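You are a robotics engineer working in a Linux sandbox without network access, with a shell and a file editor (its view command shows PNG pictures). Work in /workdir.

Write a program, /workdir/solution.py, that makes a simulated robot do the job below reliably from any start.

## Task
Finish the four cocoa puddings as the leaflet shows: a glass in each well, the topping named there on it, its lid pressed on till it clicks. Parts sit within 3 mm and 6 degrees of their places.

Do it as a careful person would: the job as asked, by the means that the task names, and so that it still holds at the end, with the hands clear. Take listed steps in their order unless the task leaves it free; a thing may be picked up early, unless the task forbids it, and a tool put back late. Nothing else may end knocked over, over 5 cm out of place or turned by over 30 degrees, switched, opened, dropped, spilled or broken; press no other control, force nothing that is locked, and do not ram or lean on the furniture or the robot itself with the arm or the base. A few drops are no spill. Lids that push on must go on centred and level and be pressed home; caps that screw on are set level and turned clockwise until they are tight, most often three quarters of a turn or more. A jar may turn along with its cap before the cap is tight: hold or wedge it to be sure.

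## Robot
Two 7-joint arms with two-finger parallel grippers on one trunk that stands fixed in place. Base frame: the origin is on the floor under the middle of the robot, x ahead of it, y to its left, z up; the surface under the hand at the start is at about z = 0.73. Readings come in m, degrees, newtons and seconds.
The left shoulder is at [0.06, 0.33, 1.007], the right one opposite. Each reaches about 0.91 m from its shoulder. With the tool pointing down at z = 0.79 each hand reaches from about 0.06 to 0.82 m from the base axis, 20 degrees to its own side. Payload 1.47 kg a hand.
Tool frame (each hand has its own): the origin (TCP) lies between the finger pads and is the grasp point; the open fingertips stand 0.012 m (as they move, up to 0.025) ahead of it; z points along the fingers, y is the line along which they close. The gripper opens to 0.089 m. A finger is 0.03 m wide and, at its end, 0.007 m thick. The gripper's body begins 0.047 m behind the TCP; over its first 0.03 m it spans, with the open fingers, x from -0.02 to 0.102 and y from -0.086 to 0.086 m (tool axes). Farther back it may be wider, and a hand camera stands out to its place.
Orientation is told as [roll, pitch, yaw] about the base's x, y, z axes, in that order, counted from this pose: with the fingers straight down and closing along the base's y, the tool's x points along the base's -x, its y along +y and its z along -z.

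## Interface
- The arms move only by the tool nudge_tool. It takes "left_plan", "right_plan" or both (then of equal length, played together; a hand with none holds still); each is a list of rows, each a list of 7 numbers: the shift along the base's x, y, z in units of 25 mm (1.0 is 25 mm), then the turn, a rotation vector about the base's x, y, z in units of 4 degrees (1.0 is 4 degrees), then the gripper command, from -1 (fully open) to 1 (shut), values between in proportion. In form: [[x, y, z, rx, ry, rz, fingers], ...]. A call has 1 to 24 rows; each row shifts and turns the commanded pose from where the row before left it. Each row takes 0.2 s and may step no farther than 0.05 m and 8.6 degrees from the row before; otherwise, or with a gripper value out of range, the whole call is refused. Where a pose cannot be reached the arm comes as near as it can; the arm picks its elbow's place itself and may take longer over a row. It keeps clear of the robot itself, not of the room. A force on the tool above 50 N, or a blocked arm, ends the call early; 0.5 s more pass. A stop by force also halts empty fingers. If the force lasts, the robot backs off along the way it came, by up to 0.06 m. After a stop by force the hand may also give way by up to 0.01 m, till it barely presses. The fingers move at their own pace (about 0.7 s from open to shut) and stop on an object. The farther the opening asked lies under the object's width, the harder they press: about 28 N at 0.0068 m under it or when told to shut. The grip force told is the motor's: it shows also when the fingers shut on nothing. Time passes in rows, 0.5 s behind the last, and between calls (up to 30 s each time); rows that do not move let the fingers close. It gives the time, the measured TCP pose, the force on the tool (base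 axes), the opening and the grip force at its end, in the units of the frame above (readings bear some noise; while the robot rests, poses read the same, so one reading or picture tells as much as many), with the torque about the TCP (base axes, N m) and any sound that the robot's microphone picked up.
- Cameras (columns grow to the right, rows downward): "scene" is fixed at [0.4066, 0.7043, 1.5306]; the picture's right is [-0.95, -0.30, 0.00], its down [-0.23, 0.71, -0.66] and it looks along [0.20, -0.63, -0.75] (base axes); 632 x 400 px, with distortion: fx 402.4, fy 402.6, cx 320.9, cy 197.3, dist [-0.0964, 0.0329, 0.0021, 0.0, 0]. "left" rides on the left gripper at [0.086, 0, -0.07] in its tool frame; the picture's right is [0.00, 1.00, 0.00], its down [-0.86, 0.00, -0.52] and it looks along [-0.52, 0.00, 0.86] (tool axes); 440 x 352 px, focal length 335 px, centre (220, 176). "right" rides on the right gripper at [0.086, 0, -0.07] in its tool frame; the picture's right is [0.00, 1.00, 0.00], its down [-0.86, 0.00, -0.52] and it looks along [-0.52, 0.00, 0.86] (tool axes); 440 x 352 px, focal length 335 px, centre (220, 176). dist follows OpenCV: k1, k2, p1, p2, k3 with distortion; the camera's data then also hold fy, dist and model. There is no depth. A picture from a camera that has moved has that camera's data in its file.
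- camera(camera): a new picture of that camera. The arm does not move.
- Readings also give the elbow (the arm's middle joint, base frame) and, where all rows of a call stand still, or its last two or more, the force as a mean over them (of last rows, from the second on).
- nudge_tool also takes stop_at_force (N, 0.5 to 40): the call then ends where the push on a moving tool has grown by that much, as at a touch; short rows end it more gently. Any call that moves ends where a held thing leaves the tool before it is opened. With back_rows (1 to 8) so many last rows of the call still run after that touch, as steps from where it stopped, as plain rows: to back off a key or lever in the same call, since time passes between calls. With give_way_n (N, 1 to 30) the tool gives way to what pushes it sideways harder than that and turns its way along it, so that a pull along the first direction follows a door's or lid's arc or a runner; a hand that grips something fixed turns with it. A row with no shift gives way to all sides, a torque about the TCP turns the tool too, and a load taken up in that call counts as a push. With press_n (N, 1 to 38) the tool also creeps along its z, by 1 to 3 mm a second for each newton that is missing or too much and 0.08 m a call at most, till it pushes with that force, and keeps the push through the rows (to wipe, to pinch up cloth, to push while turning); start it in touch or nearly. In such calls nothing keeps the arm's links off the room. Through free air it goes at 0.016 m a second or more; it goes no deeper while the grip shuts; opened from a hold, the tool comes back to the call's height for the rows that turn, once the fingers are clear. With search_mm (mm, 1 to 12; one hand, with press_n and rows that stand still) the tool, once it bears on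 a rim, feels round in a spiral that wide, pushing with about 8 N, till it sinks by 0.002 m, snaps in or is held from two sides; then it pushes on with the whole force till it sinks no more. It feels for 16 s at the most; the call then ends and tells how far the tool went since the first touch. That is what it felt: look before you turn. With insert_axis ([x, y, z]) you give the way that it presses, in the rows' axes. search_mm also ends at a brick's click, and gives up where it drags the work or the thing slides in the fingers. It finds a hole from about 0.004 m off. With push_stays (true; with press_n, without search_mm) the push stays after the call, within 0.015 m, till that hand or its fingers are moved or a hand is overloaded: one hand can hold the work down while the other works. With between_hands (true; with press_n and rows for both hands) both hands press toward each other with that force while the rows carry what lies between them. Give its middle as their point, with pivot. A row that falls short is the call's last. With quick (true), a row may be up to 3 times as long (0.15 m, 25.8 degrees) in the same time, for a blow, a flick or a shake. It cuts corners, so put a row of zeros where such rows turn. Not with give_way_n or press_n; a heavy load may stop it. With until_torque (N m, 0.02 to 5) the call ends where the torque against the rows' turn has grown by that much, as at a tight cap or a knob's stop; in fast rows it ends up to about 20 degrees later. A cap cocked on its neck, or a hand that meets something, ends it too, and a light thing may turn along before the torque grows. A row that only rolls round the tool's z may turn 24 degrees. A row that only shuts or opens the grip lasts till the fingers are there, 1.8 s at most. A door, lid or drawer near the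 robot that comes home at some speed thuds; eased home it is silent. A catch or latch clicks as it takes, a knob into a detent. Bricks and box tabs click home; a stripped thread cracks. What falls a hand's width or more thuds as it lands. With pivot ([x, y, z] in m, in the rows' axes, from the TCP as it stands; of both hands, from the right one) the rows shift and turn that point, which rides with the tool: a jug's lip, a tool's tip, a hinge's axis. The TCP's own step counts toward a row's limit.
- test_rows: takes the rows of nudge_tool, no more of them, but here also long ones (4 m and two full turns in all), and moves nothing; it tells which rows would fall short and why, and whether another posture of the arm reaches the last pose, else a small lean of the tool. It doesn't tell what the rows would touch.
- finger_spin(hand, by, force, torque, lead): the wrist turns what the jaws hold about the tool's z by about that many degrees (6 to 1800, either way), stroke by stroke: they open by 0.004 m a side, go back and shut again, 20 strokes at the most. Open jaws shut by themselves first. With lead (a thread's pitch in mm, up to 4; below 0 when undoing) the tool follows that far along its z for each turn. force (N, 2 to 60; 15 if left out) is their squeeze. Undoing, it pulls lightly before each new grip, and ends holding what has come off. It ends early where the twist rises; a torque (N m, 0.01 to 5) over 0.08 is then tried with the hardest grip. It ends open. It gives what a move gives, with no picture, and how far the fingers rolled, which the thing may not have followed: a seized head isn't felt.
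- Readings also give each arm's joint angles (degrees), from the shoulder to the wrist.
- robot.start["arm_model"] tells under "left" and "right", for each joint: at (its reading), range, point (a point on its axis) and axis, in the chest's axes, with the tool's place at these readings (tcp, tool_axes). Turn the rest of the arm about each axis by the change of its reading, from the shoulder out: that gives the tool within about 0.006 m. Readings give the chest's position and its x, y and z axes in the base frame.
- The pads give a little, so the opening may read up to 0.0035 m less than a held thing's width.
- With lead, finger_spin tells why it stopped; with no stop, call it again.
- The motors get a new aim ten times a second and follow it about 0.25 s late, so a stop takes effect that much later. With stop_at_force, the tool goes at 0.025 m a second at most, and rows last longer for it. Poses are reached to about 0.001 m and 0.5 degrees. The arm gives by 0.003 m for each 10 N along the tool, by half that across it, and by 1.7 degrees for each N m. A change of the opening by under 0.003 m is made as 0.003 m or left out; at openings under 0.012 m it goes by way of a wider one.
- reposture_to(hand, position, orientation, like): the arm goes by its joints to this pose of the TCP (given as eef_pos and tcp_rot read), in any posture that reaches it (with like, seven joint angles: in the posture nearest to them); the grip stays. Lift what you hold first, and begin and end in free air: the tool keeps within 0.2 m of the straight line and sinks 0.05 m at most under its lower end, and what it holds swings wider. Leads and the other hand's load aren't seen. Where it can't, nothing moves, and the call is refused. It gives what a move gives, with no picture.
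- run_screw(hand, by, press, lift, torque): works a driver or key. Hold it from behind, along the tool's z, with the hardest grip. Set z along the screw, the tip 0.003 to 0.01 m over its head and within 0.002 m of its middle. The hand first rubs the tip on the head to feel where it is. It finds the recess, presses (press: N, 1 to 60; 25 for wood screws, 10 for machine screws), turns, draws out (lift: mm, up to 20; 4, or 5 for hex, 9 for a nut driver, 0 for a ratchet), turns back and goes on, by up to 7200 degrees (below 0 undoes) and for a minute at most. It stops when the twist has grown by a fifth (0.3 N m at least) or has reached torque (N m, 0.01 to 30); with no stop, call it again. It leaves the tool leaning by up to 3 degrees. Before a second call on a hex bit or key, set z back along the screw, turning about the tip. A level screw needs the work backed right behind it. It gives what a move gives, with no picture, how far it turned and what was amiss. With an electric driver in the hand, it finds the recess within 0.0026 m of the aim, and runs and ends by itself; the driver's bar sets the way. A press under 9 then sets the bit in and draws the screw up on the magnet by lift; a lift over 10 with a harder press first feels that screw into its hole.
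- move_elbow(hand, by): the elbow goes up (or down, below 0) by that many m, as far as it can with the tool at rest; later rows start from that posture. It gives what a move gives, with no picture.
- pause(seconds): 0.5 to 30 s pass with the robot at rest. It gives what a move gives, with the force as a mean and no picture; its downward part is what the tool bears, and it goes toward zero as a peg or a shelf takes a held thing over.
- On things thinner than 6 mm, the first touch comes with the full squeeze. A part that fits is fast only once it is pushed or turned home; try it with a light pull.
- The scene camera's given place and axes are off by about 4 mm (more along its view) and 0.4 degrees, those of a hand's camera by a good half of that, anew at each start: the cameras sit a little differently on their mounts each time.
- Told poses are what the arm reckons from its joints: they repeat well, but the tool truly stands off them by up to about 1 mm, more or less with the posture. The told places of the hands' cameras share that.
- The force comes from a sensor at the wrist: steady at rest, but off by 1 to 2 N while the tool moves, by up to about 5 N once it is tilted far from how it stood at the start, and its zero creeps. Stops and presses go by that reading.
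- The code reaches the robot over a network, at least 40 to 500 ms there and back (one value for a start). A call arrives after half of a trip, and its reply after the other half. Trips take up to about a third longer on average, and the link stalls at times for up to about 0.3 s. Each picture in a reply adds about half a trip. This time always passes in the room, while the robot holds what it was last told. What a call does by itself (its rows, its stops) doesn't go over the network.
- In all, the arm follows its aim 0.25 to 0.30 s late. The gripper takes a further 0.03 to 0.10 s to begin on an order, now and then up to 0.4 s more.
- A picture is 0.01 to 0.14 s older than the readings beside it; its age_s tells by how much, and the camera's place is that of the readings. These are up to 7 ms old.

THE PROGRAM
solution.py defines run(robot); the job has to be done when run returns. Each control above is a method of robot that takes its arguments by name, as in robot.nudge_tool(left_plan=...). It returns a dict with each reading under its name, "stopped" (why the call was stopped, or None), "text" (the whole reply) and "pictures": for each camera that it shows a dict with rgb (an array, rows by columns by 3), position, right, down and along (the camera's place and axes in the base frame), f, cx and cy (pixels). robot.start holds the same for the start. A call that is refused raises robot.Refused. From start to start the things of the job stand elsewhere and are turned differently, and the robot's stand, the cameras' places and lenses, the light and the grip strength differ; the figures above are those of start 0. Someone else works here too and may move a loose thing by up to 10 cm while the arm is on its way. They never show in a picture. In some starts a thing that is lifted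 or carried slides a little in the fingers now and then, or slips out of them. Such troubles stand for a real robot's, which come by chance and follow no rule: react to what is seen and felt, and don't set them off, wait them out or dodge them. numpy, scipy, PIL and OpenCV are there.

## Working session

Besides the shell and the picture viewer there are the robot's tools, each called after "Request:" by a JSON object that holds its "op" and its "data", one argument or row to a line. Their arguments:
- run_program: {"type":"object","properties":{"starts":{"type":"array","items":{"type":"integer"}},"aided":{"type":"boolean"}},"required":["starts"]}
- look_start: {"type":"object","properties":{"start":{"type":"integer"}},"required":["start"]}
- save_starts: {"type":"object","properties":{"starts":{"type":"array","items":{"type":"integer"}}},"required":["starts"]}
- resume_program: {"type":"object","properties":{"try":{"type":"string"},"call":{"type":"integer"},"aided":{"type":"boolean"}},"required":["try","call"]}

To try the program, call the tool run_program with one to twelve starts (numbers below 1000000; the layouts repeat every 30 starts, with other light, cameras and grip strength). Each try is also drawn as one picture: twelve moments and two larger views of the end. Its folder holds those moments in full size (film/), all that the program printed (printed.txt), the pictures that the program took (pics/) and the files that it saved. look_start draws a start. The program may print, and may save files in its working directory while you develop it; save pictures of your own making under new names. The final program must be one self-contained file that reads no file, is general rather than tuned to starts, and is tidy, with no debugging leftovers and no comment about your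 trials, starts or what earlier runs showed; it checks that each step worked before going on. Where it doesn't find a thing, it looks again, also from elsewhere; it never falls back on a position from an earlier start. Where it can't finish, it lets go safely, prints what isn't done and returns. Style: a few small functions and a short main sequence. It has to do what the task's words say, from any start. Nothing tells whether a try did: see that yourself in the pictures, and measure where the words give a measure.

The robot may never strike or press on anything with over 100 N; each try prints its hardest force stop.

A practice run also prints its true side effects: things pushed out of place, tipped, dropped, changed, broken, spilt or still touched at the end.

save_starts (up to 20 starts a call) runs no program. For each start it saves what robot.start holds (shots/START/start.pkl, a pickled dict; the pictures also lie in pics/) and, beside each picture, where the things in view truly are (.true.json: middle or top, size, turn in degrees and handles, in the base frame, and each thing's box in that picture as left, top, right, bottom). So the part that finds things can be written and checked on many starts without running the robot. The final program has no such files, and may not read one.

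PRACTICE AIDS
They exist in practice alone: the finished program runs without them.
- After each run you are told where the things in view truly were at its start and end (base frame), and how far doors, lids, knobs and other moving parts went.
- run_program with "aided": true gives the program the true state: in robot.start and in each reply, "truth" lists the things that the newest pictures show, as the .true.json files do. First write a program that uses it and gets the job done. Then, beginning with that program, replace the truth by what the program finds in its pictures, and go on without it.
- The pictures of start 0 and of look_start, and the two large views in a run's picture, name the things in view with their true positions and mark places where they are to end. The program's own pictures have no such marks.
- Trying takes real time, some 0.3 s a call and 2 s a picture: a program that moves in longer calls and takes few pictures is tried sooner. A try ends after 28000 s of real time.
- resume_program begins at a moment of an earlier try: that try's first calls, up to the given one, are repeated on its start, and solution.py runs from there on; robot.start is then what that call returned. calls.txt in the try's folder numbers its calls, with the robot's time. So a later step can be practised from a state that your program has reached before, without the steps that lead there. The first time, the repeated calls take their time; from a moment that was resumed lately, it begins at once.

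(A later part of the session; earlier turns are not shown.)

```bash
cd /workdir && wc -l src/*.py && cat src/a_base.py src/f_plan.py
```

```text
  178 src/a_base.py
  219 src/b_see.py
  174 src/c_fit.py
  153 src/d_arm.py
  162 src/e_scene.py
  108 src/f_plan.py
  188 src/g_job.py
 1182 total
"""Finishes four cocoa puddings: glasses into the wells, then the toppings, then the lids.

Lengths are in metres and angles in degrees, in the robot's base frame unless told otherwise.
"""
import contextlib
import copy
import itertools
import warnings
from collections import namedtuple

import cv2
import numpy as np
from scipy.spatial.transform import Rotation

UP = np.array([0.0, 0.0, 1.0])
TABLE, BOARD_TOP, WELL_FLOOR, BLOCK_TOP = 0.730, 0.740, 0.740, 0.756
BLOCK_SIZE = (0.176, 0.196)
BOARD_SIZES = ((0.26, 0.30), (0.18, 0.26))
LEAFLET_WIDTH = 0.42
WELLS = np.array([(-0.044, 0.058), (0.044, 0.058), (-0.044, -0.036), (0.044, -0.036)])
LABELS = WELLS - (0, 0.043)
LABEL_SIZE = (0.074, 0.0155)
PUDDING_TOP, LID_SEAT = 0.054, 0.055           # heights over a glass's foot
SAG = 0.010                                    # how far a load may slide down between the pads
TOPPINGS = ('meringue', 'strawberry', 'truffle', 'macaron')    # in the leaflet's order


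def mm(*values):
    return np.array(values, float) / 1000


# shape: (radius, height) corners of the part that shows its colour, and body: of the whole thing
# tint: weights on (log R/G, log B/G, log G) that set it off from its ground, and contrast: by how much
# waist: height at which it is gripped, and width: its width there
# leans: the least lean that pictures can tell, and the most that is looked for
Kind = namedtuple('Kind', 'shape body tint contrast waist width leans')


def topping(corners, tint, contrast, waist, width, leans=(25, 170)):
    return Kind(mm(*corners), mm(*corners), tint, contrast, *mm(waist, width), leans)


KINDS = {
    'lid': Kind(mm((29.1, 0), (29.3, 8)), mm((29.3, 0), (29.3, 8), (18, 27), (6, 34)),
                (1, 1, 0), 0.5, *mm(15, 51.5), (5, 30)),
    'glass': Kind(mm((24.2, 54)), mm((26, 0), (26, 62)), (1, 1, 0), 0.25, *mm(36, 52), (9, 28)),
    'strawberry': topping([(11.5, 0), (12.9, 3.5), (12.5, 10), (9.3, 17.5), (3.1, 23.5)],
                          (1, 0, 0), 0.7, 7, 25.6),
    'macaron': topping([(11.3, 0), (14.8, 2.5), (15, 14.3), (11.5, 17.5)], (-1, -1, 0), 0.55, 13, 29.3, (8, 80)),
    'meringue': topping([(10.9, 0), (12.8, 3.2), (12.2, 9), (6.5, 17.4), (0.8, 23.8)],
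                        (-1, 1, 0.4), 0.6, 6.5, 24.3),
    'truffle': topping([(9.7, 0), (11.8, 3), (12.7, 8), (12.5, 11.5), (10.5, 16.5), (7.5, 19.6), (3, 21.7)],
                       (1, 1, -0.1), 0.27, 9, 25.5),
}
FALLEN_GLASS = KINDS['glass']._replace(shape=mm((21.6, 7), (23.2, 31), (22.7, 54)), leans=(0, 100))
TRUFFLE_ON_PUDDING = KINDS['truffle']._replace(tint=(-1, 0, 0.4), contrast=0.25, leans=(0, 0))

Pose = namedtuple('Pose', 'point axes')        # of the tool; either part may be an array of many
OPEN = 0.0888
SHOULDERS = {'left': np.array([0.06, 0.33, 1.007]), 'right': np.array([0.06, -0.33, 1.007])}
CAMERA = np.array([0.086, 0, -0.07])           # in the tool frame, as are its axes
CAMERA_AXES = np.array([[0, 1, 0], [-0.856, 0, -0.517], [-0.517, 0, 0.856]])


class Mishap(Exception):
    """A step did not go as it should."""


# ---------------------------------------------------------------- geometry

def unit(v):
    return v / np.linalg.norm(v, axis=-1, keepdims=True)


def circle(n):
    a = np.arange(n) * 2 * np.pi / n
    return np.stack([np.cos(a), np.sin(a)], -1)


def at_height(xy, z):
    xy = np.asarray(xy, float)
    return np.concatenate([xy, np.full(xy.shape[:-1] + (1,), z)], -1)


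def combos(*values):
    return np.array(list(itertools.product(*values)), float)


def laid(points, pose):
    """Flat points moved to a pose (x, y, yaw), or to each of many."""
    pose = np.asarray(pose, float)[..., None, :]
    c, s = np.cos(np.radians(pose[..., 2])), np.sin(np.radians(pose[..., 2]))
    u, v = np.asarray(points).T
    return np.stack([pose[..., 0] + c * u - s * v, pose[..., 1] + s * u + c * v], -1)


def local(points, pose):
    """The two coordinates of points as seen from a flat pose (x, y, yaw)."""
    c, s = np.cos(np.radians(pose[2])), np.sin(np.radians(pose[2]))
    x, y = points[..., 0] - pose[0], points[..., 1] - pose[1]
    return c * x + s * y, c * y - s * x


def distance(points, place):
    """The level distance of points from a place."""
    return np.hypot(points[..., 0] - place[0], points[..., 1] - place[1])


def frame(size, grow=0.0, centre=(0, 0), n=12):
    """Points along the sides of a rectangle that is grown by so much."""
    (a, b), t = np.array(size) / 2, np.linspace(-0.85, 0.85, n)
    sides = [combos((-b - grow, b + grow), t * a)[:, ::-1], combos((-a - grow, a + grow), t * b)]
    return np.vstack(sides) + centre


def climb(score, start, span, n=9):
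    """The best-scoring parameters within the span of the start, and their score."""
    best, grid = np.array(start, float), combos(*[np.linspace(-1, 1, n)] * len(start))
    for level in range(4):
        trials = best + grid * np.array(span) / 3.5 ** level
        scores = np.nan_to_num(score(trials), nan=-9)
        best = trials[scores.argmax()]
    return best, scores.max()


def swing(leans):
    """The turn that swings straight down by so many degrees toward (x, y)."""
    return Rotation.from_rotvec(at_height(np.asarray(leans)[..., ::-1] * (1, -1), 0), degrees=True)


def tool_axes(angles):
    """Tool axes for (lean toward x, lean toward y, twist); the twist tells the camera's side."""
    twist = Rotation.from_rotvec(angles[..., 2:] * UP, degrees=True)
    return (swing(angles[..., :2]) * twist).as_matrix() * (1, -1, -1)


def tool_angles(axes):
    lean = np.degrees(np.arccos(np.clip(-axes[..., 2:, 2], -1, 1))) * unit(axes[..., :2, 2] + 1e-12)
    x = swing(-lean).apply(axes[..., 0].copy())
    return np.concatenate([lean, np.degrees(np.arctan2(x[..., 1:2], x[..., :1]))], -1)


def tilted(yaw, tilt, spin=0):
    """Axes of a tool whose fingers swing by tilt toward yaw, with its camera on that side."""
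    yaw, tilt, spin = np.broadcast_arrays(yaw, tilt, spin)
    way = np.radians(yaw)
    return tool_axes(np.stack([tilt * np.cos(way), tilt * np.sin(way), yaw + spin], -1))


def placed(points, pose):
    """Points of the tool frame in the base frame, for one pose or for each of many."""
    return pose.point[..., None, :] + points @ np.swapaxes(pose.axes, -1, -2)


def shifted(pose, by):
    return Pose(pose.point + by, pose.axes)


def fingertip(width):
    """How far the fingertips stand ahead of the TCP at this opening."""
    return 0.012 + 0.055 * (np.sqrt(1 - (0.644 - (OPEN - width) / 0.11) ** 2) - 0.765)


def finger_boxes(width):
    """Pad, finger and knuckle of either side as (x range, y range, z range) in the tool frame."""
    y, z = width / 2, fingertip(width)
    parts = [(0.016, y, y + 0.007, z - 0.012, z), (0.016, y, y + 0.013, z - 0.042, z - 0.012),
             (0.017, y, y + 0.030, z - 0.060, z - 0.036)]
    return [((-x, x), (s * y0, s * y1), (z0, z1)) for x, y0, y1, z0, z1 in parts for s in (-1, 1)]


def hand_points(width):
    """Points all over the hand in the tool frame, the denser the nearer to the fingertips."""
    body = [((-0.025, 0.107), (-0.090, 0.090), (-0.080, -0.042)),
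            ((-0.064, 0.050), (-0.050, 0.050), (-0.280, -0.076))]
    steps = [0.004] * 2 + [0.012] * 4 + [0.022, 0.04]
    return np.vstack([combos(*[np.linspace(a, b, 2 + int(abs(b - a) / step)) for a, b in box])
                      for box, step in zip(finger_boxes(width) + body, steps)])


# ---------------------------------------------------------------- planning a move

# A way to hold a thing is the hand's yaw and tilt to the thing's own axis, and the place of the
# thing's waist on the pads: how far along the tool's x, and how far behind the fingertips.
YAWS = np.arange(0, 360, 10)
ALONG, DEEP = mm(-12, -8, -4, 0, 4), mm(1, 2.5, 5)
Move = namedtuple('Move', 'cost arm grasp opening release')


def holding(thing, ways):
    """The tool's pose for each of these ways to hold the thing."""
    yaw, tilt, along, deep = ways.T
    axes = Rotation.align_vectors(thing.axis, UP)[0].as_matrix() @ tilted(yaw, tilt)
    waist = np.stack([along, 0 * along, fingertip(thing.kind.width) - deep], -1)
    return Pose(thing.at(thing.kind.waist) - np.einsum('nij,nj->ni', axes, waist), axes)


def insecurity(thing, ways):
    """The cost of each way: a hold near a pad's edge is weak, and pads must stay off a lid's ring."""
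    _, tilt, along, deep = ways.T
    way = np.radians(tilt)
    corner = thing.kind.waist - deep * np.cos(way) - abs(0.016 * np.sin(way)) - along * np.sin(way)
    cost = 0.0012 / deep + 0.004 / (0.016 - abs(along))
    return np.where((corner < 0.0098) & (thing.name == 'lid'), np.inf, cost)


def difficulty(scene, poses, opening, skip=None):
    """For each arm and pose: the arm's strain, plus a price on every close shave."""
    strain = np.array([arm.strain(poses) for arm in scene.arms])
    gap = np.where(np.isfinite(strain).any(0), 1.0, 0)
    for points in (hand_points(opening)[::23], hand_points(opening)):
        left = gap > 0.0007
        gap[left] = scene.gap(placed(points, Pose(poses.point[left], poses.axes[left])), skip).min(-1, initial=1)
    return strain + np.where(gap > 0.0007, (np.maximum(0.003 - gap, 0) / 0.001) ** 2, np.inf)


def grasps(scene, thing, ways):
    """Poses for these ways, their cost for each arm, and the opening to come down with."""
    poses = holding(thing, ways)
    opening = thing.kind.width + (0.012 if thing.name not in TOPPINGS else 0.005 if thing.foot[2] > 0.78 else 0.007)
    return poses, difficulty(scene, poses, opening, thing) + insecurity(thing, ways), opening


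def parting(thing):
    """The opening at which a thing is let go."""
    return thing.kind.width + (0.004 if thing.name in TOPPINGS else 0.012)


def chosen(poses, index):
    return Pose(poses.point[index], poses.axes[index])


def plan_serving(scene, thing, seat):
    """The easiest move that takes an upright thing straight to its seat."""
    ways = combos(YAWS, np.arange(-10, 56, 5), ALONG, DEEP)
    picks, pick_costs, opening = grasps(scene, thing, ways)
    puts = holding(seat, ways)
    put_costs = difficulty(scene, puts, parting(thing), thing) + (ways[:, 1] / 35) ** 2
    costs = np.array([pick_costs, put_costs]).reshape(2, 2, len(YAWS), -1)
    total = costs.min(2).sum(0)
    side, hold = np.unravel_index(total.argmin(), total.shape)
    pick, put = costs[:, side, :, hold].argmin(-1) * total.shape[1] + hold
    return Move(total.min(), scene.arms[side], chosen(picks, pick), opening, chosen(puts, put))


def free_spots(scene, thing):
    """Flat places away from other things and not far from the block, and the cost of each."""
    spots = combos(np.arange(0.41, 0.76, 0.02), np.arange(-0.44, 0.45, 0.02))
    around = spots[:, None] + np.vstack([circle(16) * (thing.radius + r) for r in mm(0, 15, 30)])
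    level = scene.level(around)
    room = scene.gap(at_height(around, 0) + (level[..., None] + 0.009) * UP, thing).min(-1)
    cramped = np.min([distance(spots, arm.shoulder) for arm in scene.arms], 0) < 0.44
    cost = (distance(spots, scene.block) / 0.3) ** 2 + 1000 * (0.009 - room)
    cost += 6 * (np.ptp(level, axis=1) > 0) + 6 * (level[:, 0] > BOARD_TOP) + 3 * cramped
    best = np.argsort(cost)[:90]
    return np.c_[spots, level[:, 0]][best], cost[best]


def setting_down(thing, ways):
    """For each way: the tool's best tilt to set the thing down, the height of its waist over the
    ground then, and the cost of the lean that is left and of the drop."""
    kind, tilts = thing.kind, np.arange(-25, 71, 5)
    ups, lean = tilted(0, tilts)[:, 2], ways[:, 1:2] - tilts
    standing = extent(kind.body - (0, kind.waist), -np.cos(np.radians(lean)))
    waist = np.stack([ways[:, 2], 0 * ways[:, 2], fingertip(kind.width) - ways[:, 3]], -1)
    height = np.maximum(waist @ ups.T - (hand_points(kind.width) @ ups.T).min(0) + 0.0025, standing)
    cost = (lean / (15 if thing.name in TOPPINGS else 5)) ** 2 + ((height - standing) / 0.004) ** 2 + (tilts / 50) ** 2
    best = np.arange(len(ways)), cost.argmin(1)
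    return tilts[best[1]], height[best], cost[best]


def plan_staging(scene, thing):
    """The easiest move that stands a thing on a free spot, as upright as it can be got."""
    ways = combos(YAWS, np.arange(-180, 180, 5), ALONG, DEEP)
    rises = holding(thing, ways).axes[:, 2]
    ways = ways[(abs(rises[:, 1]) < 0.45) & (rises[:, 2] < -0.3)]
    picks, costs, opening = grasps(scene, thing, ways)
    tilts, heights, set_costs = setting_down(thing, ways)
    side, way = np.unravel_index((costs + set_costs).argmin(), costs.shape)
    grasp, axes = chosen(picks, way), tilted(YAWS[::2], tilts[way])
    waist = (thing.at(thing.kind.waist) - grasp.point) @ grasp.axes
    spots, spot_costs = free_spots(scene, thing)
    puts = Pose((spots[:, None] + heights[way] * UP - axes @ waist).reshape(-1, 3), np.vstack([axes] * len(spots)))
    put_costs = difficulty(scene, puts, parting(thing), thing)[side] + np.repeat(spot_costs, len(axes))
    global DBG6; DBG6 = ways[way], tilts[way], heights[way], set_costs[way]
    return Move(costs[side, way] + put_costs.min(), scene.arms[side], grasp, opening, chosen(puts, put_costs.argmin()))
```

```bash
cd /workdir && cat src/d_arm.py src/e_scene.py
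```

```text
# ---------------------------------------------------------------- the arms

CLEAR_HEIGHT, TRAVEL_HEIGHT = 0.88, 0.94       # of the TCP: over all things, and for a swing by the joints
TAME_JOINTS = [0, 0, 0, 110, 0, 60, 0]


def raised(pose, height):
    return shifted(pose, np.maximum(height - pose.point[..., 2:], 0) * UP)


class Arm:
    def __init__(self, robot, side):
        self.robot, self.side, self.shoulder = robot, side, SHOULDERS[side]
        self.reply, self.opening, self.clicked = robot.start, OPEN, False
        self.load = self.source = None             # what it holds, and the pose in which it took that
        self.offset, self.shunned = None, []       # of its camera on the mount; poses that went wrong

    def reading(self, name):
        return np.array(self.reply[f'{self.side}_{name}'])

    @property
    def pose(self):
        turn = Rotation.from_euler('xyz', self.reading('tcp_rot'), degrees=True)
        return Pose(self.reading('eef_pos'), turn.as_matrix() * (-1, 1, -1))

    def bearing(self, point):
        return np.degrees(np.arctan2(*(point - self.shoulder).T[1::-1]))

    def angles(self, pose):
        """The tool's angles, with the twist within half a turn of the arm's bearing."""
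        angles, bearing = tool_angles(pose.axes), self.bearing(pose.point)
        angles[..., 2] = (angles[..., 2] - bearing + 180) % 360 - 180 + bearing
        return angles

    def strain(self, poses):
        """How awkward each pose is for this arm; infinite where it is out of reach."""
        z, angles, bearing = poses.axes[..., 2], self.angles(poses), self.bearing(poses.point)
        wrists = np.array([poses.point, raised(poses, CLEAR_HEIGHT).point]) - 0.247 * z - self.shoulder
        along, across = np.sum(wrists * z, -1), np.linalg.norm(np.cross(wrists, z), axis=-1) - 0.076
        reach = np.hypot(along, across).max(0)
        backbend = np.degrees(np.arccos(np.minimum(reach / 0.63, 1)) - np.arctan2(across[0], along[0]))
        aside = angles[..., 1] * np.cos(np.radians(bearing)) - angles[..., 0] * np.sin(np.radians(bearing))
        twist = angles[..., 2] - bearing
        cost = (np.maximum(abs(reach - 0.45) - 0.12, 0) / 0.03) ** 2 + (aside / 15) ** 2 + (twist / 90) ** 2
        cost += (np.maximum(backbend - 15, 0) / 20) ** 2
        for point, axes in self.shunned:
            cost += 5 * ((distance(poses.point, point) < 0.03) & (np.sum(poses.axes * axes, (-1, -2)) > 2.9))
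        return np.where((reach < 0.617) & (abs(twist) < 140) & (abs(aside) < 38) & (backbend < 60), cost, np.inf)

    def path(self, start, goal, step):
        """Poses from the start to the goal, a row apart."""
        a, b = (np.r_[pose.point, self.angles(pose)] for pose in (start, goal))
        turn = np.linalg.norm((b - a)[3:5]) + abs(b - a)[5]
        path = np.linspace(a, b, 2 + int(max(np.linalg.norm((b - a)[:3]) / step, turn / 8)))
        return Pose(path[:, :3], tool_axes(path[:, 3:]))

    def command(self, control, **arguments):
        """Runs a control, and tells whether it ran to its end."""
        before, self.reply = self.pose, control(**arguments)
        self.clicked |= 'snap' in str(self.reply.get('heard'))
        if self.load:
            self.load.follow(before, self.pose)
            if 'left the tool' in (self.reply['stopped'] or ''):
                self.load = None
                raise Mishap(f'the load slipped out of the {self.side} hand')
        return not self.reply['stopped']

    def nudge(self, steps, openings=None, **options):
        commands = 1 - 2 * np.broadcast_to(self.opening if openings is None else openings, len(steps)) / OPEN
        rows = np.c_[steps, np.clip(commands, -1, 1)].tolist()
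        return all(self.command(self.robot.nudge_tool, **{f'{self.side}_plan': rows[first:first + 24]}, **options)
                   for first in range(0, len(rows), 24))

    def glide(self, goal, step=0.03, **options):
        """Goes straight to the goal; tells whether nothing stopped it."""
        points, axes = self.path(self.pose, goal, step)
        turns = Rotation.from_matrix(axes[1:] @ axes[:-1].transpose(0, 2, 1)).as_rotvec(degrees=True)
        return self.nudge(np.c_[np.diff(points, axis=0) / 0.025, turns / 4], **options)

    def miss(self, goal):
        turn = Rotation.from_matrix(goal.axes @ self.pose.axes.T).magnitude()
        return max(np.linalg.norm(goal.point - self.pose.point), 0.03 * turn)

    def fail(self, goal, why):
        self.shunned.append(goal)
        raise Mishap(f'the {self.side} hand {why}')

    def move(self, goal, step=0.03, **options):
        if self.miss(goal) > 0.001 and not self.glide(goal, step, **options):
            self.fail(goal, 'met something on its way')
        if self.miss(goal) > 0.005:
            self.fail(goal, 'fell short')

    def creep(self, goal, way_out):
        """Comes in to the goal by stages that each correct the aim; tells whether it met nothing."""
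        force = self.reading('contact_force')
        for share in np.linspace(1, 0, 2 + int(np.linalg.norm(way_out) / 0.006)) ** 1.6:
            if not self.glide(shifted(goal, share * way_out), 0.002 + 0.002 * share, stop_at_force=3):
                return False
            if self.reading('contact_force')[2] > force[2] + 2.5:
                return False
        return True

    def fingers(self, *openings):
        if set(openings) != {self.opening}:
            self.opening = openings[-1]
            self.nudge(np.zeros((len(openings) + 1, 6)), [*openings, self.opening])

    def aloft(self, pose):
        """The pose drawn up to the travel height, and a little toward the shoulder."""
        inward = unit((self.shoulder - pose.point) * (1, 1, 0))
        return shifted(raised(pose, TRAVEL_HEIGHT), 0.03 * inward * (pose.point[2] < TRAVEL_HEIGHT - 0.01))

    def rise(self):
        for lift in (lambda pose: raised(pose, CLEAR_HEIGHT), self.aloft):
            if self.miss(lift(self.pose)) > 0.01:
                self.glide(lift(self.pose))

    def travel(self, goal, opening=OPEN):
        """Rises, goes by its joints into a tame posture over the goal, and comes down to it."""
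        self.rise()
        self.fingers(opening)
        point, axes = self.aloft(goal)
        turn = Rotation.from_matrix(axes * (-1, 1, -1)).as_euler('xyz', degrees=True)
        try:
            self.command(self.robot.reposture_to, hand=self.side, position=point.tolist(),
                         orientation=turn.tolist(), like=TAME_JOINTS)
        except self.robot.Refused:
            self.move(Pose(point, axes))
        if self.miss(goal) > 0.005:
            self.move(raised(goal, CLEAR_HEIGHT))
            self.move(goal, 0.005, stop_at_force=4)

    def park(self):
        goal = Pose(np.array([0.42, np.sign(self.shoulder[1]) * 0.5, 1.0]), tilted(0, 31))
        if self.miss(goal) > 0.01:
            self.travel(goal)

    def picture(self):
        return self.robot.camera(camera=self.side)['pictures'][self.side]

    def view(self, picture):
        """The picture with the fingers blanked out."""
        view = View(picture, self.offset)
        axes = view.axes.T @ CAMERA_AXES
        for box in finger_boxes(self.reading('width')):
            view.hide(placed(combos(*box), Pose(picture['position'] - axes @ CAMERA, axes)))
        return view

    def look(self):
        return self.view(self.picture())


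# ---------------------------------------------------------------- what is known of the table

def layer(name):
    return {'glass': 0, 'lid': 2}.get(name, 1)


class Scene:
    """The block, the boards, the leaflet, the loose things and what each well holds."""

    def __init__(self, arms):
        self.arms, self.loose, self.decoys, self.served = arms, [], [], [[] for _ in WELLS]
        self.block = self.boards = self.leaflet = self.menu = self.known = None

    def seat(self, name, well):
        """A thing of this kind in its place at that well."""
        height = (0, PUDDING_TOP, LID_SEAT)[layer(name)]
        return Thing(name, at_height(laid(WELLS, self.block)[well], WELL_FLOOR + height))

    def things(self):
        return self.loose + [self.seat(name, well) for well, names in enumerate(self.served) for name in names]

    def slabs(self, points):
        """For the block and each board: how far outside it the points are, and its top."""
        for pose, size, top in [(self.block, BLOCK_SIZE, BLOCK_TOP), *self.boards]:
            u, v = local(points, pose)
            yield np.maximum(abs(u) - size[0] / 2, abs(v) - size[1] / 2), top

    def before_leaflet(self, points):
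        u, v = local(points, self.leaflet)
        return np.maximum(0.5 * (points[..., 2] - TABLE) - 0.866 * u, abs(v) - LEAFLET_WIDTH / 2)

    def gap(self, points, skip=None):
        """How clear of everything the points are; room to the side counts a third of room below."""
        z = points[..., 2]
        gap = np.minimum(z - TABLE, (self.before_leaflet(points) - 0.004) / 3)
        for outside, top in self.slabs(points):
            gap = np.minimum(gap, np.maximum(outside / 3, z - top))
        for thing in self.things():
            hull = thing.hull()
            low = (z < hull[:, 2].max() + 0.02) & (abs(points[..., 1] - thing.middle[1]) < 0.08)
            if thing is not skip and low.any():
                away = distance(points[low], thing.middle)
                clear = np.maximum((away - distance(hull, thing.middle).max()) / 3, z[low] - hull[:, 2].max())
                if thing.name == 'glass' and thing.lean < 1:
                    clear = np.maximum(clear, np.minimum(0.0245 - away, z[low] - thing.at(PUDDING_TOP)[2]))
                gap[low] = np.minimum(gap[low], clear)
        return gap

    def level(self, points):
        """The height of what bears a thing at each point: table, board, block, well or pudding."""
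        level = np.max([np.where(outside < 0, top, TABLE) for outside, top in self.slabs(points)], 0)
        for centre, names in zip(laid(WELLS, self.block), self.served):
            level = np.where(distance(points, centre) < 0.027, WELL_FLOOR + PUDDING_TOP * bool(names), level)
        return level

    def levels(self, place, radius):
        return np.unique(self.level(place[:2] + np.vstack([circle(24) * r for r in np.linspace(0, radius, 4)])))

    def check_block(self, views):
        block, share = fit_block(views, self.block, turn=0)
        if share < 0.15:
            raise Mishap('the marble block is not where it was')
        self.block = block

    def use(self, arm):
        """Parks the other arm, and gives this one."""
        for other in self.arms:
            if other is not arm:
                other.park()
        return arm


def overhead_views(scene, shift):
    views = []
    for arm, (outer, inner) in zip(scene.arms, ((0.39, 0.13), (-0.36, -0.11))):
        pictures, axes, rows = [], tilted(0, 31), (0.47, 0.62, 0.77)
        for x, y in [(x, outer) for x in rows] + [(x, inner) for x in rows[::-1]]:
            scene.use(arm).travel(Pose(np.array([x, y, 1.11]) + shift - axes @ CAMERA, axes))
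            pictures.append(arm.picture())
        if arm.offset is None:
            arm.offset = camera_offset(pictures)
        views += [arm.view(picture) for picture in pictures]
    return views


def find_things(scene, views):
    """The likeliest places of as many things of each kind as are still to be served."""
    free = scene.before_leaflet(at_height(GRID, TABLE)) > 0.005
    level, things = scene.level(GRID), []
    for name in KINDS:
        score = np.zeros(level.shape)
        for foot in (0.737, BLOCK_TOP, WELL_FLOOR + PUDDING_TOP)[:2 + (name != 'glass' and any(scene.served))]:
            here = abs(level - foot) < 0.008
            score[here] = np.nan_to_num(np.nanmax(roundness(views, Thing(name, foot * UP), GRID), 0))[here]
        for centre, names in zip(laid(WELLS, scene.block), scene.served):
            score[(distance(GRID, centre) < 0.04) & (len(names) > layer(name))] = 0
        for decoy in scene.decoys:
            score[(distance(GRID, decoy.foot) < 0.012) & (decoy.name == name)] /= 2
        for _ in range((1 if name in TOPPINGS else 4) - sum(name in names for names in scene.served)):
            place = GRID.reshape(-1, 2)[(score * free).argmax()]
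            if (score * free).max() > (0.25 if name == 'lid' else 0.4):
                things.append(Thing(name, at_height(place, scene.level(place))))
                free &= distance(GRID, place) > things[-1].radius + 0.008
    return things


def survey(scene, shift=(0, 0, 0)):
    views = overhead_views(scene, shift)
    block, share = find_block(views)
    if share < 0.3:
        raise Mishap('the marble block is not in sight')
    scene.block, scene.boards, scene.leaflet = block, find_boards(views), find_leaflet(views)
    scene.menu = scene.menu or read_labels(views, block)
    scene.loose, scene.known = find_things(scene, views), True


def close_views(scene, thing):
    """Pictures of a thing from three sides, as the hand turns about an axis that points at it."""
    options, target = [], thing.at(thing.kind.shape[:, 1].mean())
    for arm, (tilt, aside, away) in itertools.product(
            scene.arms, combos(range(0, 51, 5), (-20, 0, 20), mm(85, 105, 125, 150))):
        axes = tilted(arm.bearing(thing.foot) + aside, tilt, np.array([-100, 0, 100]))
        poses = Pose(target - away * axes[..., 2], axes)
        options.append((arm.strain(poses).max() + (tilt / 20) ** 2 + away / 0.015, arm, list(map(Pose, *poses))))
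    for cost, arm, poses in sorted(options, key=lambda option: option[0]):
        sweep = [placed(hand_points(OPEN), arm.path(a, b, 1)) for a, b in itertools.pairwise(poses)]
        if cost < np.inf and scene.gap(np.concatenate(sweep)).min() > 0.008:
            views = []
            for pose in poses:
                (arm.move if views else scene.use(arm).travel)(pose)
                views.append(arm.look())
            return views
    raise Mishap(f'no hand can get a close look at the {thing.name}')


def locate(scene, views, thing):
    """The pose of a thing that is expected within a few centimetres of this one's place."""
    steps = np.arange(-0.07, 0.07, CELL)
    grid = thing.middle[:2] + np.stack(np.meshgrid(steps, steps, indexing='ij'), -1)
    near = distance(grid, thing.middle) < 0.03
    for other in scene.things():
        if other is not thing and (other.name != 'glass' or thing.name == 'glass'):
            near &= (distance(grid, other.middle) > other.radius) | (thing.name == 'lid' != other.name)
    fits = []
    for axes in ([UP], at_height(circle(16)[:8], 0))[:1 + (thing.name == 'glass')]:
        guesses = []
        for level, axis in itertools.product(scene.levels(thing.middle, 0.03), axes):
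            model = Thing(thing.name, (level + extent(thing.kind.body, -axis[2])) * UP, axis)
            score = np.nan_to_num(np.nanmean(roundness(views, model, grid), 0))
            score *= near & (abs(scene.level(grid) - level) < 0.02)
            model.foot[:2] = grid.reshape(-1, 2)[score.argmax()] - model.middle[:2]
            guesses.append((score.max(), model))
        scores, model = max(guesses, key=lambda guess: guess[0])
        with contextlib.suppress(Mishap):
            fits.append(fit_thing(views, model, scene.levels(model.middle, thing.radius + 0.005)))
            global DBG5; DBG5 = (scores.max(), [round(f[1], 2) for f in fits])
    found, misfit = min(fits, key=lambda fit: fit[1], default=(None, np.inf))
    if misfit > 1.3:
        raise Mishap(f'no {thing.name} is seen where it is looked for')
    return right_way_round(views, found) if found.kind is FALLEN_GLASS else found
```

```bash
cd /workdir && cat src/g_job.py && cat dev/u8.py dev/build.sh dev/log.py dev/log2.py
```

```text
# ---------------------------------------------------------------- handling

def grip(arm, thing):
    """Closes on the thing; on soft food a little further each time, till it is just felt."""
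    width = thing.kind.width
    if thing.name in TOPPINGS:
        for opening in width + np.arange(0.001, -0.003, -0.0003):
            arm.fingers(opening + 0.0035, opening)
            if arm.reading('grip_force') > 0.55:
                return True
        return False
    arm.fingers(width + 0.001, width - 0.003, width - 0.007)
    return arm.reading('grip_force') > 4


def pick(scene, move, thing):
    """Grips the thing, after a last look at it from between the fingers."""
    arm, grasp = scene.use(move.arm), move.grasp
    above = thing.hull()[:, 2].max() + 0.008 - placed(hand_points(move.opening), grasp)[:, 2].min()
    way_out = unit(UP - grasp.axes[2, 1] * grasp.axes[:, 1]) * above
    arm.travel(shifted(grasp, way_out), move.opening)
    seen = refit(arm.look(), thing)
    if not arm.creep(shifted(grasp, seen.foot - thing.foot), way_out):
        arm.fail(grasp, f'met something beside the {thing.name}')
    if not grip(arm, thing):
        arm.fail(grasp, f'did not feel the {thing.name}')
    point, axes = arm.source = arm.pose
    thing.foot = seen.foot - axes[:, 1] * ((seen.at(thing.kind.waist) - point) @ axes[:, 1])
    arm.load, arm.clicked = thing, False


def carry(scene, arm, *stops):
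    """Lifts the load just high enough for the way over these poses, and takes it over the first."""
    start = arm.pose
    points = np.vstack([hand_points(arm.opening), (arm.load.hull() - SAG * UP - start.point) @ start.axes])
    for height in max(pose.point[2] for pose in (start, *stops)) + np.arange(0.02, 0.2, 0.005):
        route = [raised(pose, height) for pose in (start, *stops)]
        swept = [placed(points, arm.path(a, b, 0.015)) for a, b in itertools.pairwise(route)]
        if scene.gap(np.concatenate(swept), arm.load).min() > 0.005:
            break
    arm.move(route[0], 0.01)
    arm.move(route[1], 0.02)


def let_go(arm):
    thing, arm.load = arm.load, None
    arm.fingers(parting(thing))
    arm.glide(shifted(arm.pose, 0.03 * UP), step=0.006)


def set_down(arm, release):
    arm.glide(release, 0.003, stop_at_force=3)
    let_go(arm)


def set_aside(scene, thing):
    cost, arm, grasp, _, release = move = plan_staging(scene, thing)
    if not np.isfinite(cost):
        raise Mishap(f'no hand can take the {thing.name} where it is')
    pick(scene, move, thing)
    if grasp.axes[:, 2] @ release.axes[:, 2] > 0.7:
        carry(scene, arm, release)
    else:
        arm.travel(shifted(release, 0.02 * UP), arm.opening)
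    set_down(arm, release)


def sighting(scene, release):
    """A pose near the release from which the camera sees the block's labels above what is held."""
    eye, ray = release.point + release.axes @ CAMERA, release.axes @ (CAMERA_AXES[2] - 0.2 * CAMERA_AXES[1])
    spot = eye + ray * (BLOCK_TOP - 0.05 - eye[2]) / ray[2]
    return shifted(release, at_height(laid(LABELS, scene.block).mean(0) - spot[:2], 0.015))


def put_in_place(scene, move, thing, well):
    """Takes the thing to its seat, with a last look at the block, and presses it home if it is a lid."""
    arm, axes = move.arm, move.release.axes
    pick(scene, move, thing)
    carry(scene, arm, sighting(scene, move.release), move.release)
    view = arm.look()
    view.hide(np.vstack([thing.hull(), thing.hull() - SAG * UP]))
    scene.check_block([view])
    inside = (thing.foot - arm.pose.point) @ arm.pose.axes
    goal = Pose(scene.seat(thing.name, well).foot - axes @ inside, axes)
    arm.move(raised(goal, arm.pose.point[2]), 0.02)
    arm.creep(goal, 0.03 * UP)
    if thing.name == 'glass' and thing.foot[2] > WELL_FLOOR + SAG:
        arm.nudge(np.zeros((10, 6)), press_n=8, search_mm=6, insert_axis=[0, 0, -1])
    for force in (26, 36):
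        if thing.name == 'lid' and not arm.clicked:
            arm.nudge(np.zeros((10, 6)), press_n=force, insert_axis=[0, 0, -1])
    let_go(arm)


def back_off(scene):
    """After a mishap, each hand puts back what it still holds, opens and rises."""
    for arm in scene.arms:
        with contextlib.suppress(Mishap):
            if arm.load:
                arm.travel(shifted(arm.source, 0.02 * UP), arm.opening)
        with contextlib.suppress(Mishap):
            if arm.load:
                set_down(arm, shifted(arm.pose, (arm.source.point - arm.pose.point) * UP))
        arm.fingers(min(arm.opening + 0.004, OPEN))
        arm.rise()


# ---------------------------------------------------------------- the job

def find(scene, name, well):
    """The loose thing of this kind that is nearest to the well, measured from close by."""
    things = [thing for thing in scene.loose if thing.name == name]
    if not things:
        raise Mishap(f'no {name} is in sight')
    thing = min(things, key=lambda thing: distance(thing.foot, scene.seat(name, well).foot))
    scene.decoys.append(Thing(name, thing.foot))
    views = close_views(scene, thing)
    found = locate(scene, views, thing)
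    scene.decoys.pop()
    thing.foot, thing.axis = found.foot, found.axis
    if distance(thing.foot, scene.seat(name, well).foot) < 0.015:
        scene.check_block(views)
    return thing


def serve(scene, name, well):
    """Gets a thing of this kind to its seat at the well: a lid till it clicks, others till seen there."""
    for tolerance in mm(2, 2, 2.3, 2.6, 2.6, 3) + (0.002 if name == 'glass' else 0):
        thing, seat = find(scene, name, well), scene.seat(name, well)
        off = np.linalg.norm(thing.foot - seat.foot)
        if name != 'lid' and thing.lean < 1 and off < tolerance:
            break
        move = plan_serving(scene, thing, seat) if thing.lean < 1 else None
        if move and move.cost < (50 if thing.handled else 12):
            put_in_place(scene, move, thing, well)
            if name == 'lid' and move.arm.clicked:
                break
        else:
            set_aside(scene, thing)
        thing.handled = True
    else:
        raise Mishap(f'the {name} does not stay in its place')
    scene.loose.remove(thing)
    scene.served[well].append(name)


def make_room(scene):
    """Sets aside the toppings that no hand could take once the glasses stand in the wells."""
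    later = copy.copy(scene)
    later.served = [['glass'] for _ in WELLS]
    for thing in scene.loose:
        if thing.name in TOPPINGS and min(distance(laid(WELLS, scene.block), thing.foot)) < 0.13:
            if plan_staging(later, thing).cost > 12:
                set_aside(scene, find(scene, thing.name, 0))


def attempt(scene, step, *arguments):
    """Tells whether a step could be done. After a mishap it starts over from a new survey."""
    for tries in range(6):
        try:
            if not scene.known:
                survey(scene, mm(25, 40, 0) * (0, 0, 1, -1)[tries % 4])
            step(scene, *arguments)
            return True
        except Mishap as mishap:
            print(f'Trying again: {mishap}')
            scene.known = False
            back_off(scene)
    return False


def run(robot):
    warnings.simplefilter('ignore')
    scene = Scene([Arm(robot, side) for side in SHOULDERS])
    attempt(scene, make_room)
    if scene.menu is None:
        return print('Not done: all four puddings')
    wells = np.argsort(-laid(WELLS, scene.block)[:, 0])
    steps = ([('glass', well) for well in wells] + [(name, scene.menu.index(name)) for name in TOPPINGS]
             + [('lid', well) for well in wells])
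    for name, well in steps:
        if len(scene.served[well]) < layer(name) or not attempt(scene, serve, name, well):
            print(f'Not done: the {name} of the {scene.menu[well]} pudding')
    for arm in scene.arms:
        with contextlib.suppress(Mishap):
            arm.park()
from v4 import *
def ang(R):
    a=Rotation.from_matrix(R*(1,-1,-1)).as_euler('ZYX',degrees=True)*(1,-1,1); return a.round().astype(int)
def stage(sc,th):
    t0=time.time(); m=plan_staging(sc,th); D=u1.DBG6; n=Thing(th.name,th.foot,th.axis); n.follow(m.grasp,m.release)
    return n,f'STAGE {m.cost:.1f} {m.arm.side[0]} {ang(m.grasp.axes)} {ang(m.release.axes)} hold {D[0][2:]*1000} left {n.lean:.0f} drop {(n.hull()[:,2].min()-sc.level(n.foot))*1000:.0f} at {n.foot.round(2)[:2]} {time.time()-t0:.1f}s'
for a in sys.argv[1:]:
    d,i,nserved=a.split(':'); i=int(i); d=sorted(glob.glob(f'runs/*{d}'))[-1]; log,off,sc=cached(d); l=log[i]
    sc.served=[['glass'] if w<int(nserved) else [] for w in range(4)]
    j=max(k for k in range(i) if log[k]['tag']=='survey'); sc.loose=[t for t in find_things(sc,[mkview(x,off) for x in log[j-11:j+1]]) if distance(t.foot,l['foot'])>0.025]
    th=locate(sc,[mkview(x,off) for x in log[i:i+3]],Thing(l['name'],l['foot'])); sc.loose.append(th)
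    print(a,th.name,th.foot.round(2),round(th.lean),stage(sc,th)[1])
#!/bin/bash
cd /workdir; cat src/*.py "$@" > solution.py


# ---- dev logging
import pickle
LOG, CTX = [], {'tag': 'survey'}
NAME = {'glass of cocoa pudding': 'glass', 'dome lid': 'lid', 'pistachio macaron': 'macaron', 'chocolate truffle': 'truffle', 'strawberry': 'strawberry', 'meringue': 'meringue'}
def _picture(self):
    r = self.robot.camera(camera=self.side)
    pic = dict(r['pictures'][self.side]); pic['rgb'] = cv2.imencode('.png', pic['rgb'])[1]
    tr = r.get('truth', []); tr = tr if isinstance(tr, list) else tr['things']
    LOG.append(dict(CTX, hand=self.side, pic=pic, truth=tr, p=self.pose.point, R=self.pose.axes, w=float(self.reading('width')), q=self.reading('joint angles'), time=self.reply['time']))
    return r['pictures'][self.side]
Arm.picture = _picture
def dump(): pickle.dump(LOG, open('data.pkl', 'wb'))
np.set_printoptions(suppress=True, linewidth=200, precision=3)

import time, traceback
OUT = []
def say(*a): OUT.append(' '.join(str(x) for x in a))
def ang(R): return (Rotation.from_matrix(R*(1,-1,-1)).as_euler('ZYX',degrees=True)*(1,-1,1)).round().astype(int)
def tru(thing):
    c = [t for t in (LOG[-1]['truth'] if LOG else []) if NAME.get(t['name']) == thing.name]
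    if not c: return ''
    t = min(c, key=lambda t: np.linalg.norm(np.subtract(t['centre'], thing.middle)))
    return f"err {((thing.middle-t['centre'])*1000).round(1)} T{t['tilt']}"
def wrap(name, before=None, after=None):
    f = globals()[name]
    def g(*a, **k):
        if before: before(*a, **k)
        r = f(*a, **k)
        if after: after(r, *a, **k)
        return r
    globals()[name] = g
NCALL = [0]; ST = {}
def _ctx(tag, thing): CTX.clear(); CTX.update(tag=tag, name=thing.name, foot=thing.foot.copy(), axis=thing.axis.copy(), id=len(LOG))
wrap('survey', lambda *a: (CTX.clear(), CTX.update(tag='survey')), lambda r, sc, *a: say(f'SURVEY#{len(LOG)-12}', len(sc.loose), sc.block, ' '.join(f'{t.name[:3]}:{t.foot[0]*1000:.0f},{t.foot[1]*1000:.0f}' for t in sc.loose)))
wrap('serve', lambda sc, n, w: say(f'== {n} well {w} t={max(a.reply["time"] for a in sc.arms)} call {NCALL[0]}'))
wrap('close_views', lambda sc, t: _ctx('close', t))
wrap('locate', None, lambda t, sc, v, t0: say(f' inspect#{len(LOG)-3} {LOG[-1]["hand"][0]} {t.foot} lean {t.lean:.0f} round {DBG5[0]:.2f} mis {DBG5[1]}', tru(t)))
wrap('refit', None, lambda r, v, t: say(f'  refit#{len(LOG)-1} d {((r.foot-t.foot)*1000).round(1)[:2]} mis {DBG4[0]:.2f} n{DBG4[1]}', tru(r)))
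def _fb(r, v, p, turn=4):
    if turn: return
    t = [t for t in LOG[-1]['truth'] if 'block' in t['name']]
    say(f'  block d {((r[0]-p)[:2]*1000).round(1)} share {r[1]:.2f}', f"err {((r[0][:2]-t[0]['centre'][:2])*1000).round(1)}" if t else '', 'held ' + tru(ST['arm'].load) if len(v) == 1 else '')
wrap('fit_block', None, _fb)
def _pick(sc, m, t):
    _ctx('near', t); ST['arm'] = m.arm; say(f'  MOVE call {NCALL[0]} cost {m.cost:.1f} {m.arm.side} {ang(m.grasp.axes)} -> {ang(m.release.axes)} at {m.release.point.round(2)} hold {((t.at(t.kind.waist)-m.grasp.point)@m.grasp.axes*1000-[0,0,fingertip(t.kind.width)*1000]).round()[::2]}')
def _picked(r, sc, m, t):
    ST.update(t=m.arm.reply['time'], p=m.arm.pose.point)
    say(f'  gripped {m.arm.reading("width")*1000:.1f} {m.arm.reading("grip_force")}N q {m.arm.reading("joint angles").round().astype(int)}')
wrap('pick', _pick, _picked)
wrap('carry', None, lambda r, sc, arm, *a: (_ctx('held', arm.load), say(f'  carried foot z {arm.load.foot[2]:.3f} {arm.reading("width")*1000:.1f} {arm.reading("grip_force")}N')))
wrap('let_go', lambda arm: say(f'  let go foot {arm.load.foot.round(4)} lean {arm.load.lean:.0f} F {arm.reading("contact_force")} q {arm.reading("joint angles").round().astype(int)}'))
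def _found(t, sc, n, w):
    d = t.foot - sc.seat(n, w).foot
    if np.linalg.norm(d[:2]) < 0.015: say(f'  OFFSET {np.linalg.norm(d)*1000:.1f} {(d*1000).round(1)}')
wrap('find', None, _found)
wrap('plan_staging', None, lambda r, sc, t: say(f'  staging {t.name} cost {r.cost:.1f} way', DBG6[0], 'tilt', DBG6[1]))
_creep = Arm.creep
def creep(self, goal, way):
    r = _creep(self, goal, way); say(f'  creep {r} miss {((self.pose.point-goal.point)*1000).round(1)}'); return r
Arm.creep = creep
_print = print
def print(*a): _print(*a); say('!!', *a, f'[call {NCALL[0]}]')
class _Robot:
    def __init__(s, r): s.r, s.start, s.Refused = r, r.start, r.Refused
    def __getattr__(s, n):
        def f(**k):
            NCALL[0] += 1
            r = getattr(s.r, n)(**k)
            h = 'left' if 'left_plan' in k else 'right'
            if r.get('stopped') or r.get('heard') or 'search_mm' in k: say(f'   [{NCALL[0]}] {n}', (r.get('stopped') or '').replace('the force on the tool changed by as much as was asked', 'TOUCH')[:60], r.get('heard') or '', r.get(h + '_contact_force'), 'SEARCH' * ('search_mm' in k))
            if 'left the tool' in (r.get('stopped') or ''): say(f"   SLIP after {r['time']-ST['t']:.1f} s at", r[h + '_eef_pos'], 'from', ST['p'])
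            return r
        return f
_run = run
def run(robot):
    try: _run(_Robot(robot))
    except BaseException:
        say(traceback.format_exc()); raise
    finally:
        say('calls', NCALL[0], 'pictures', len(LOG), 'cpu', round(time.process_time()))
        open('dev.txt', 'w').write('\n'.join(OUT) + '\n'); dump()
```

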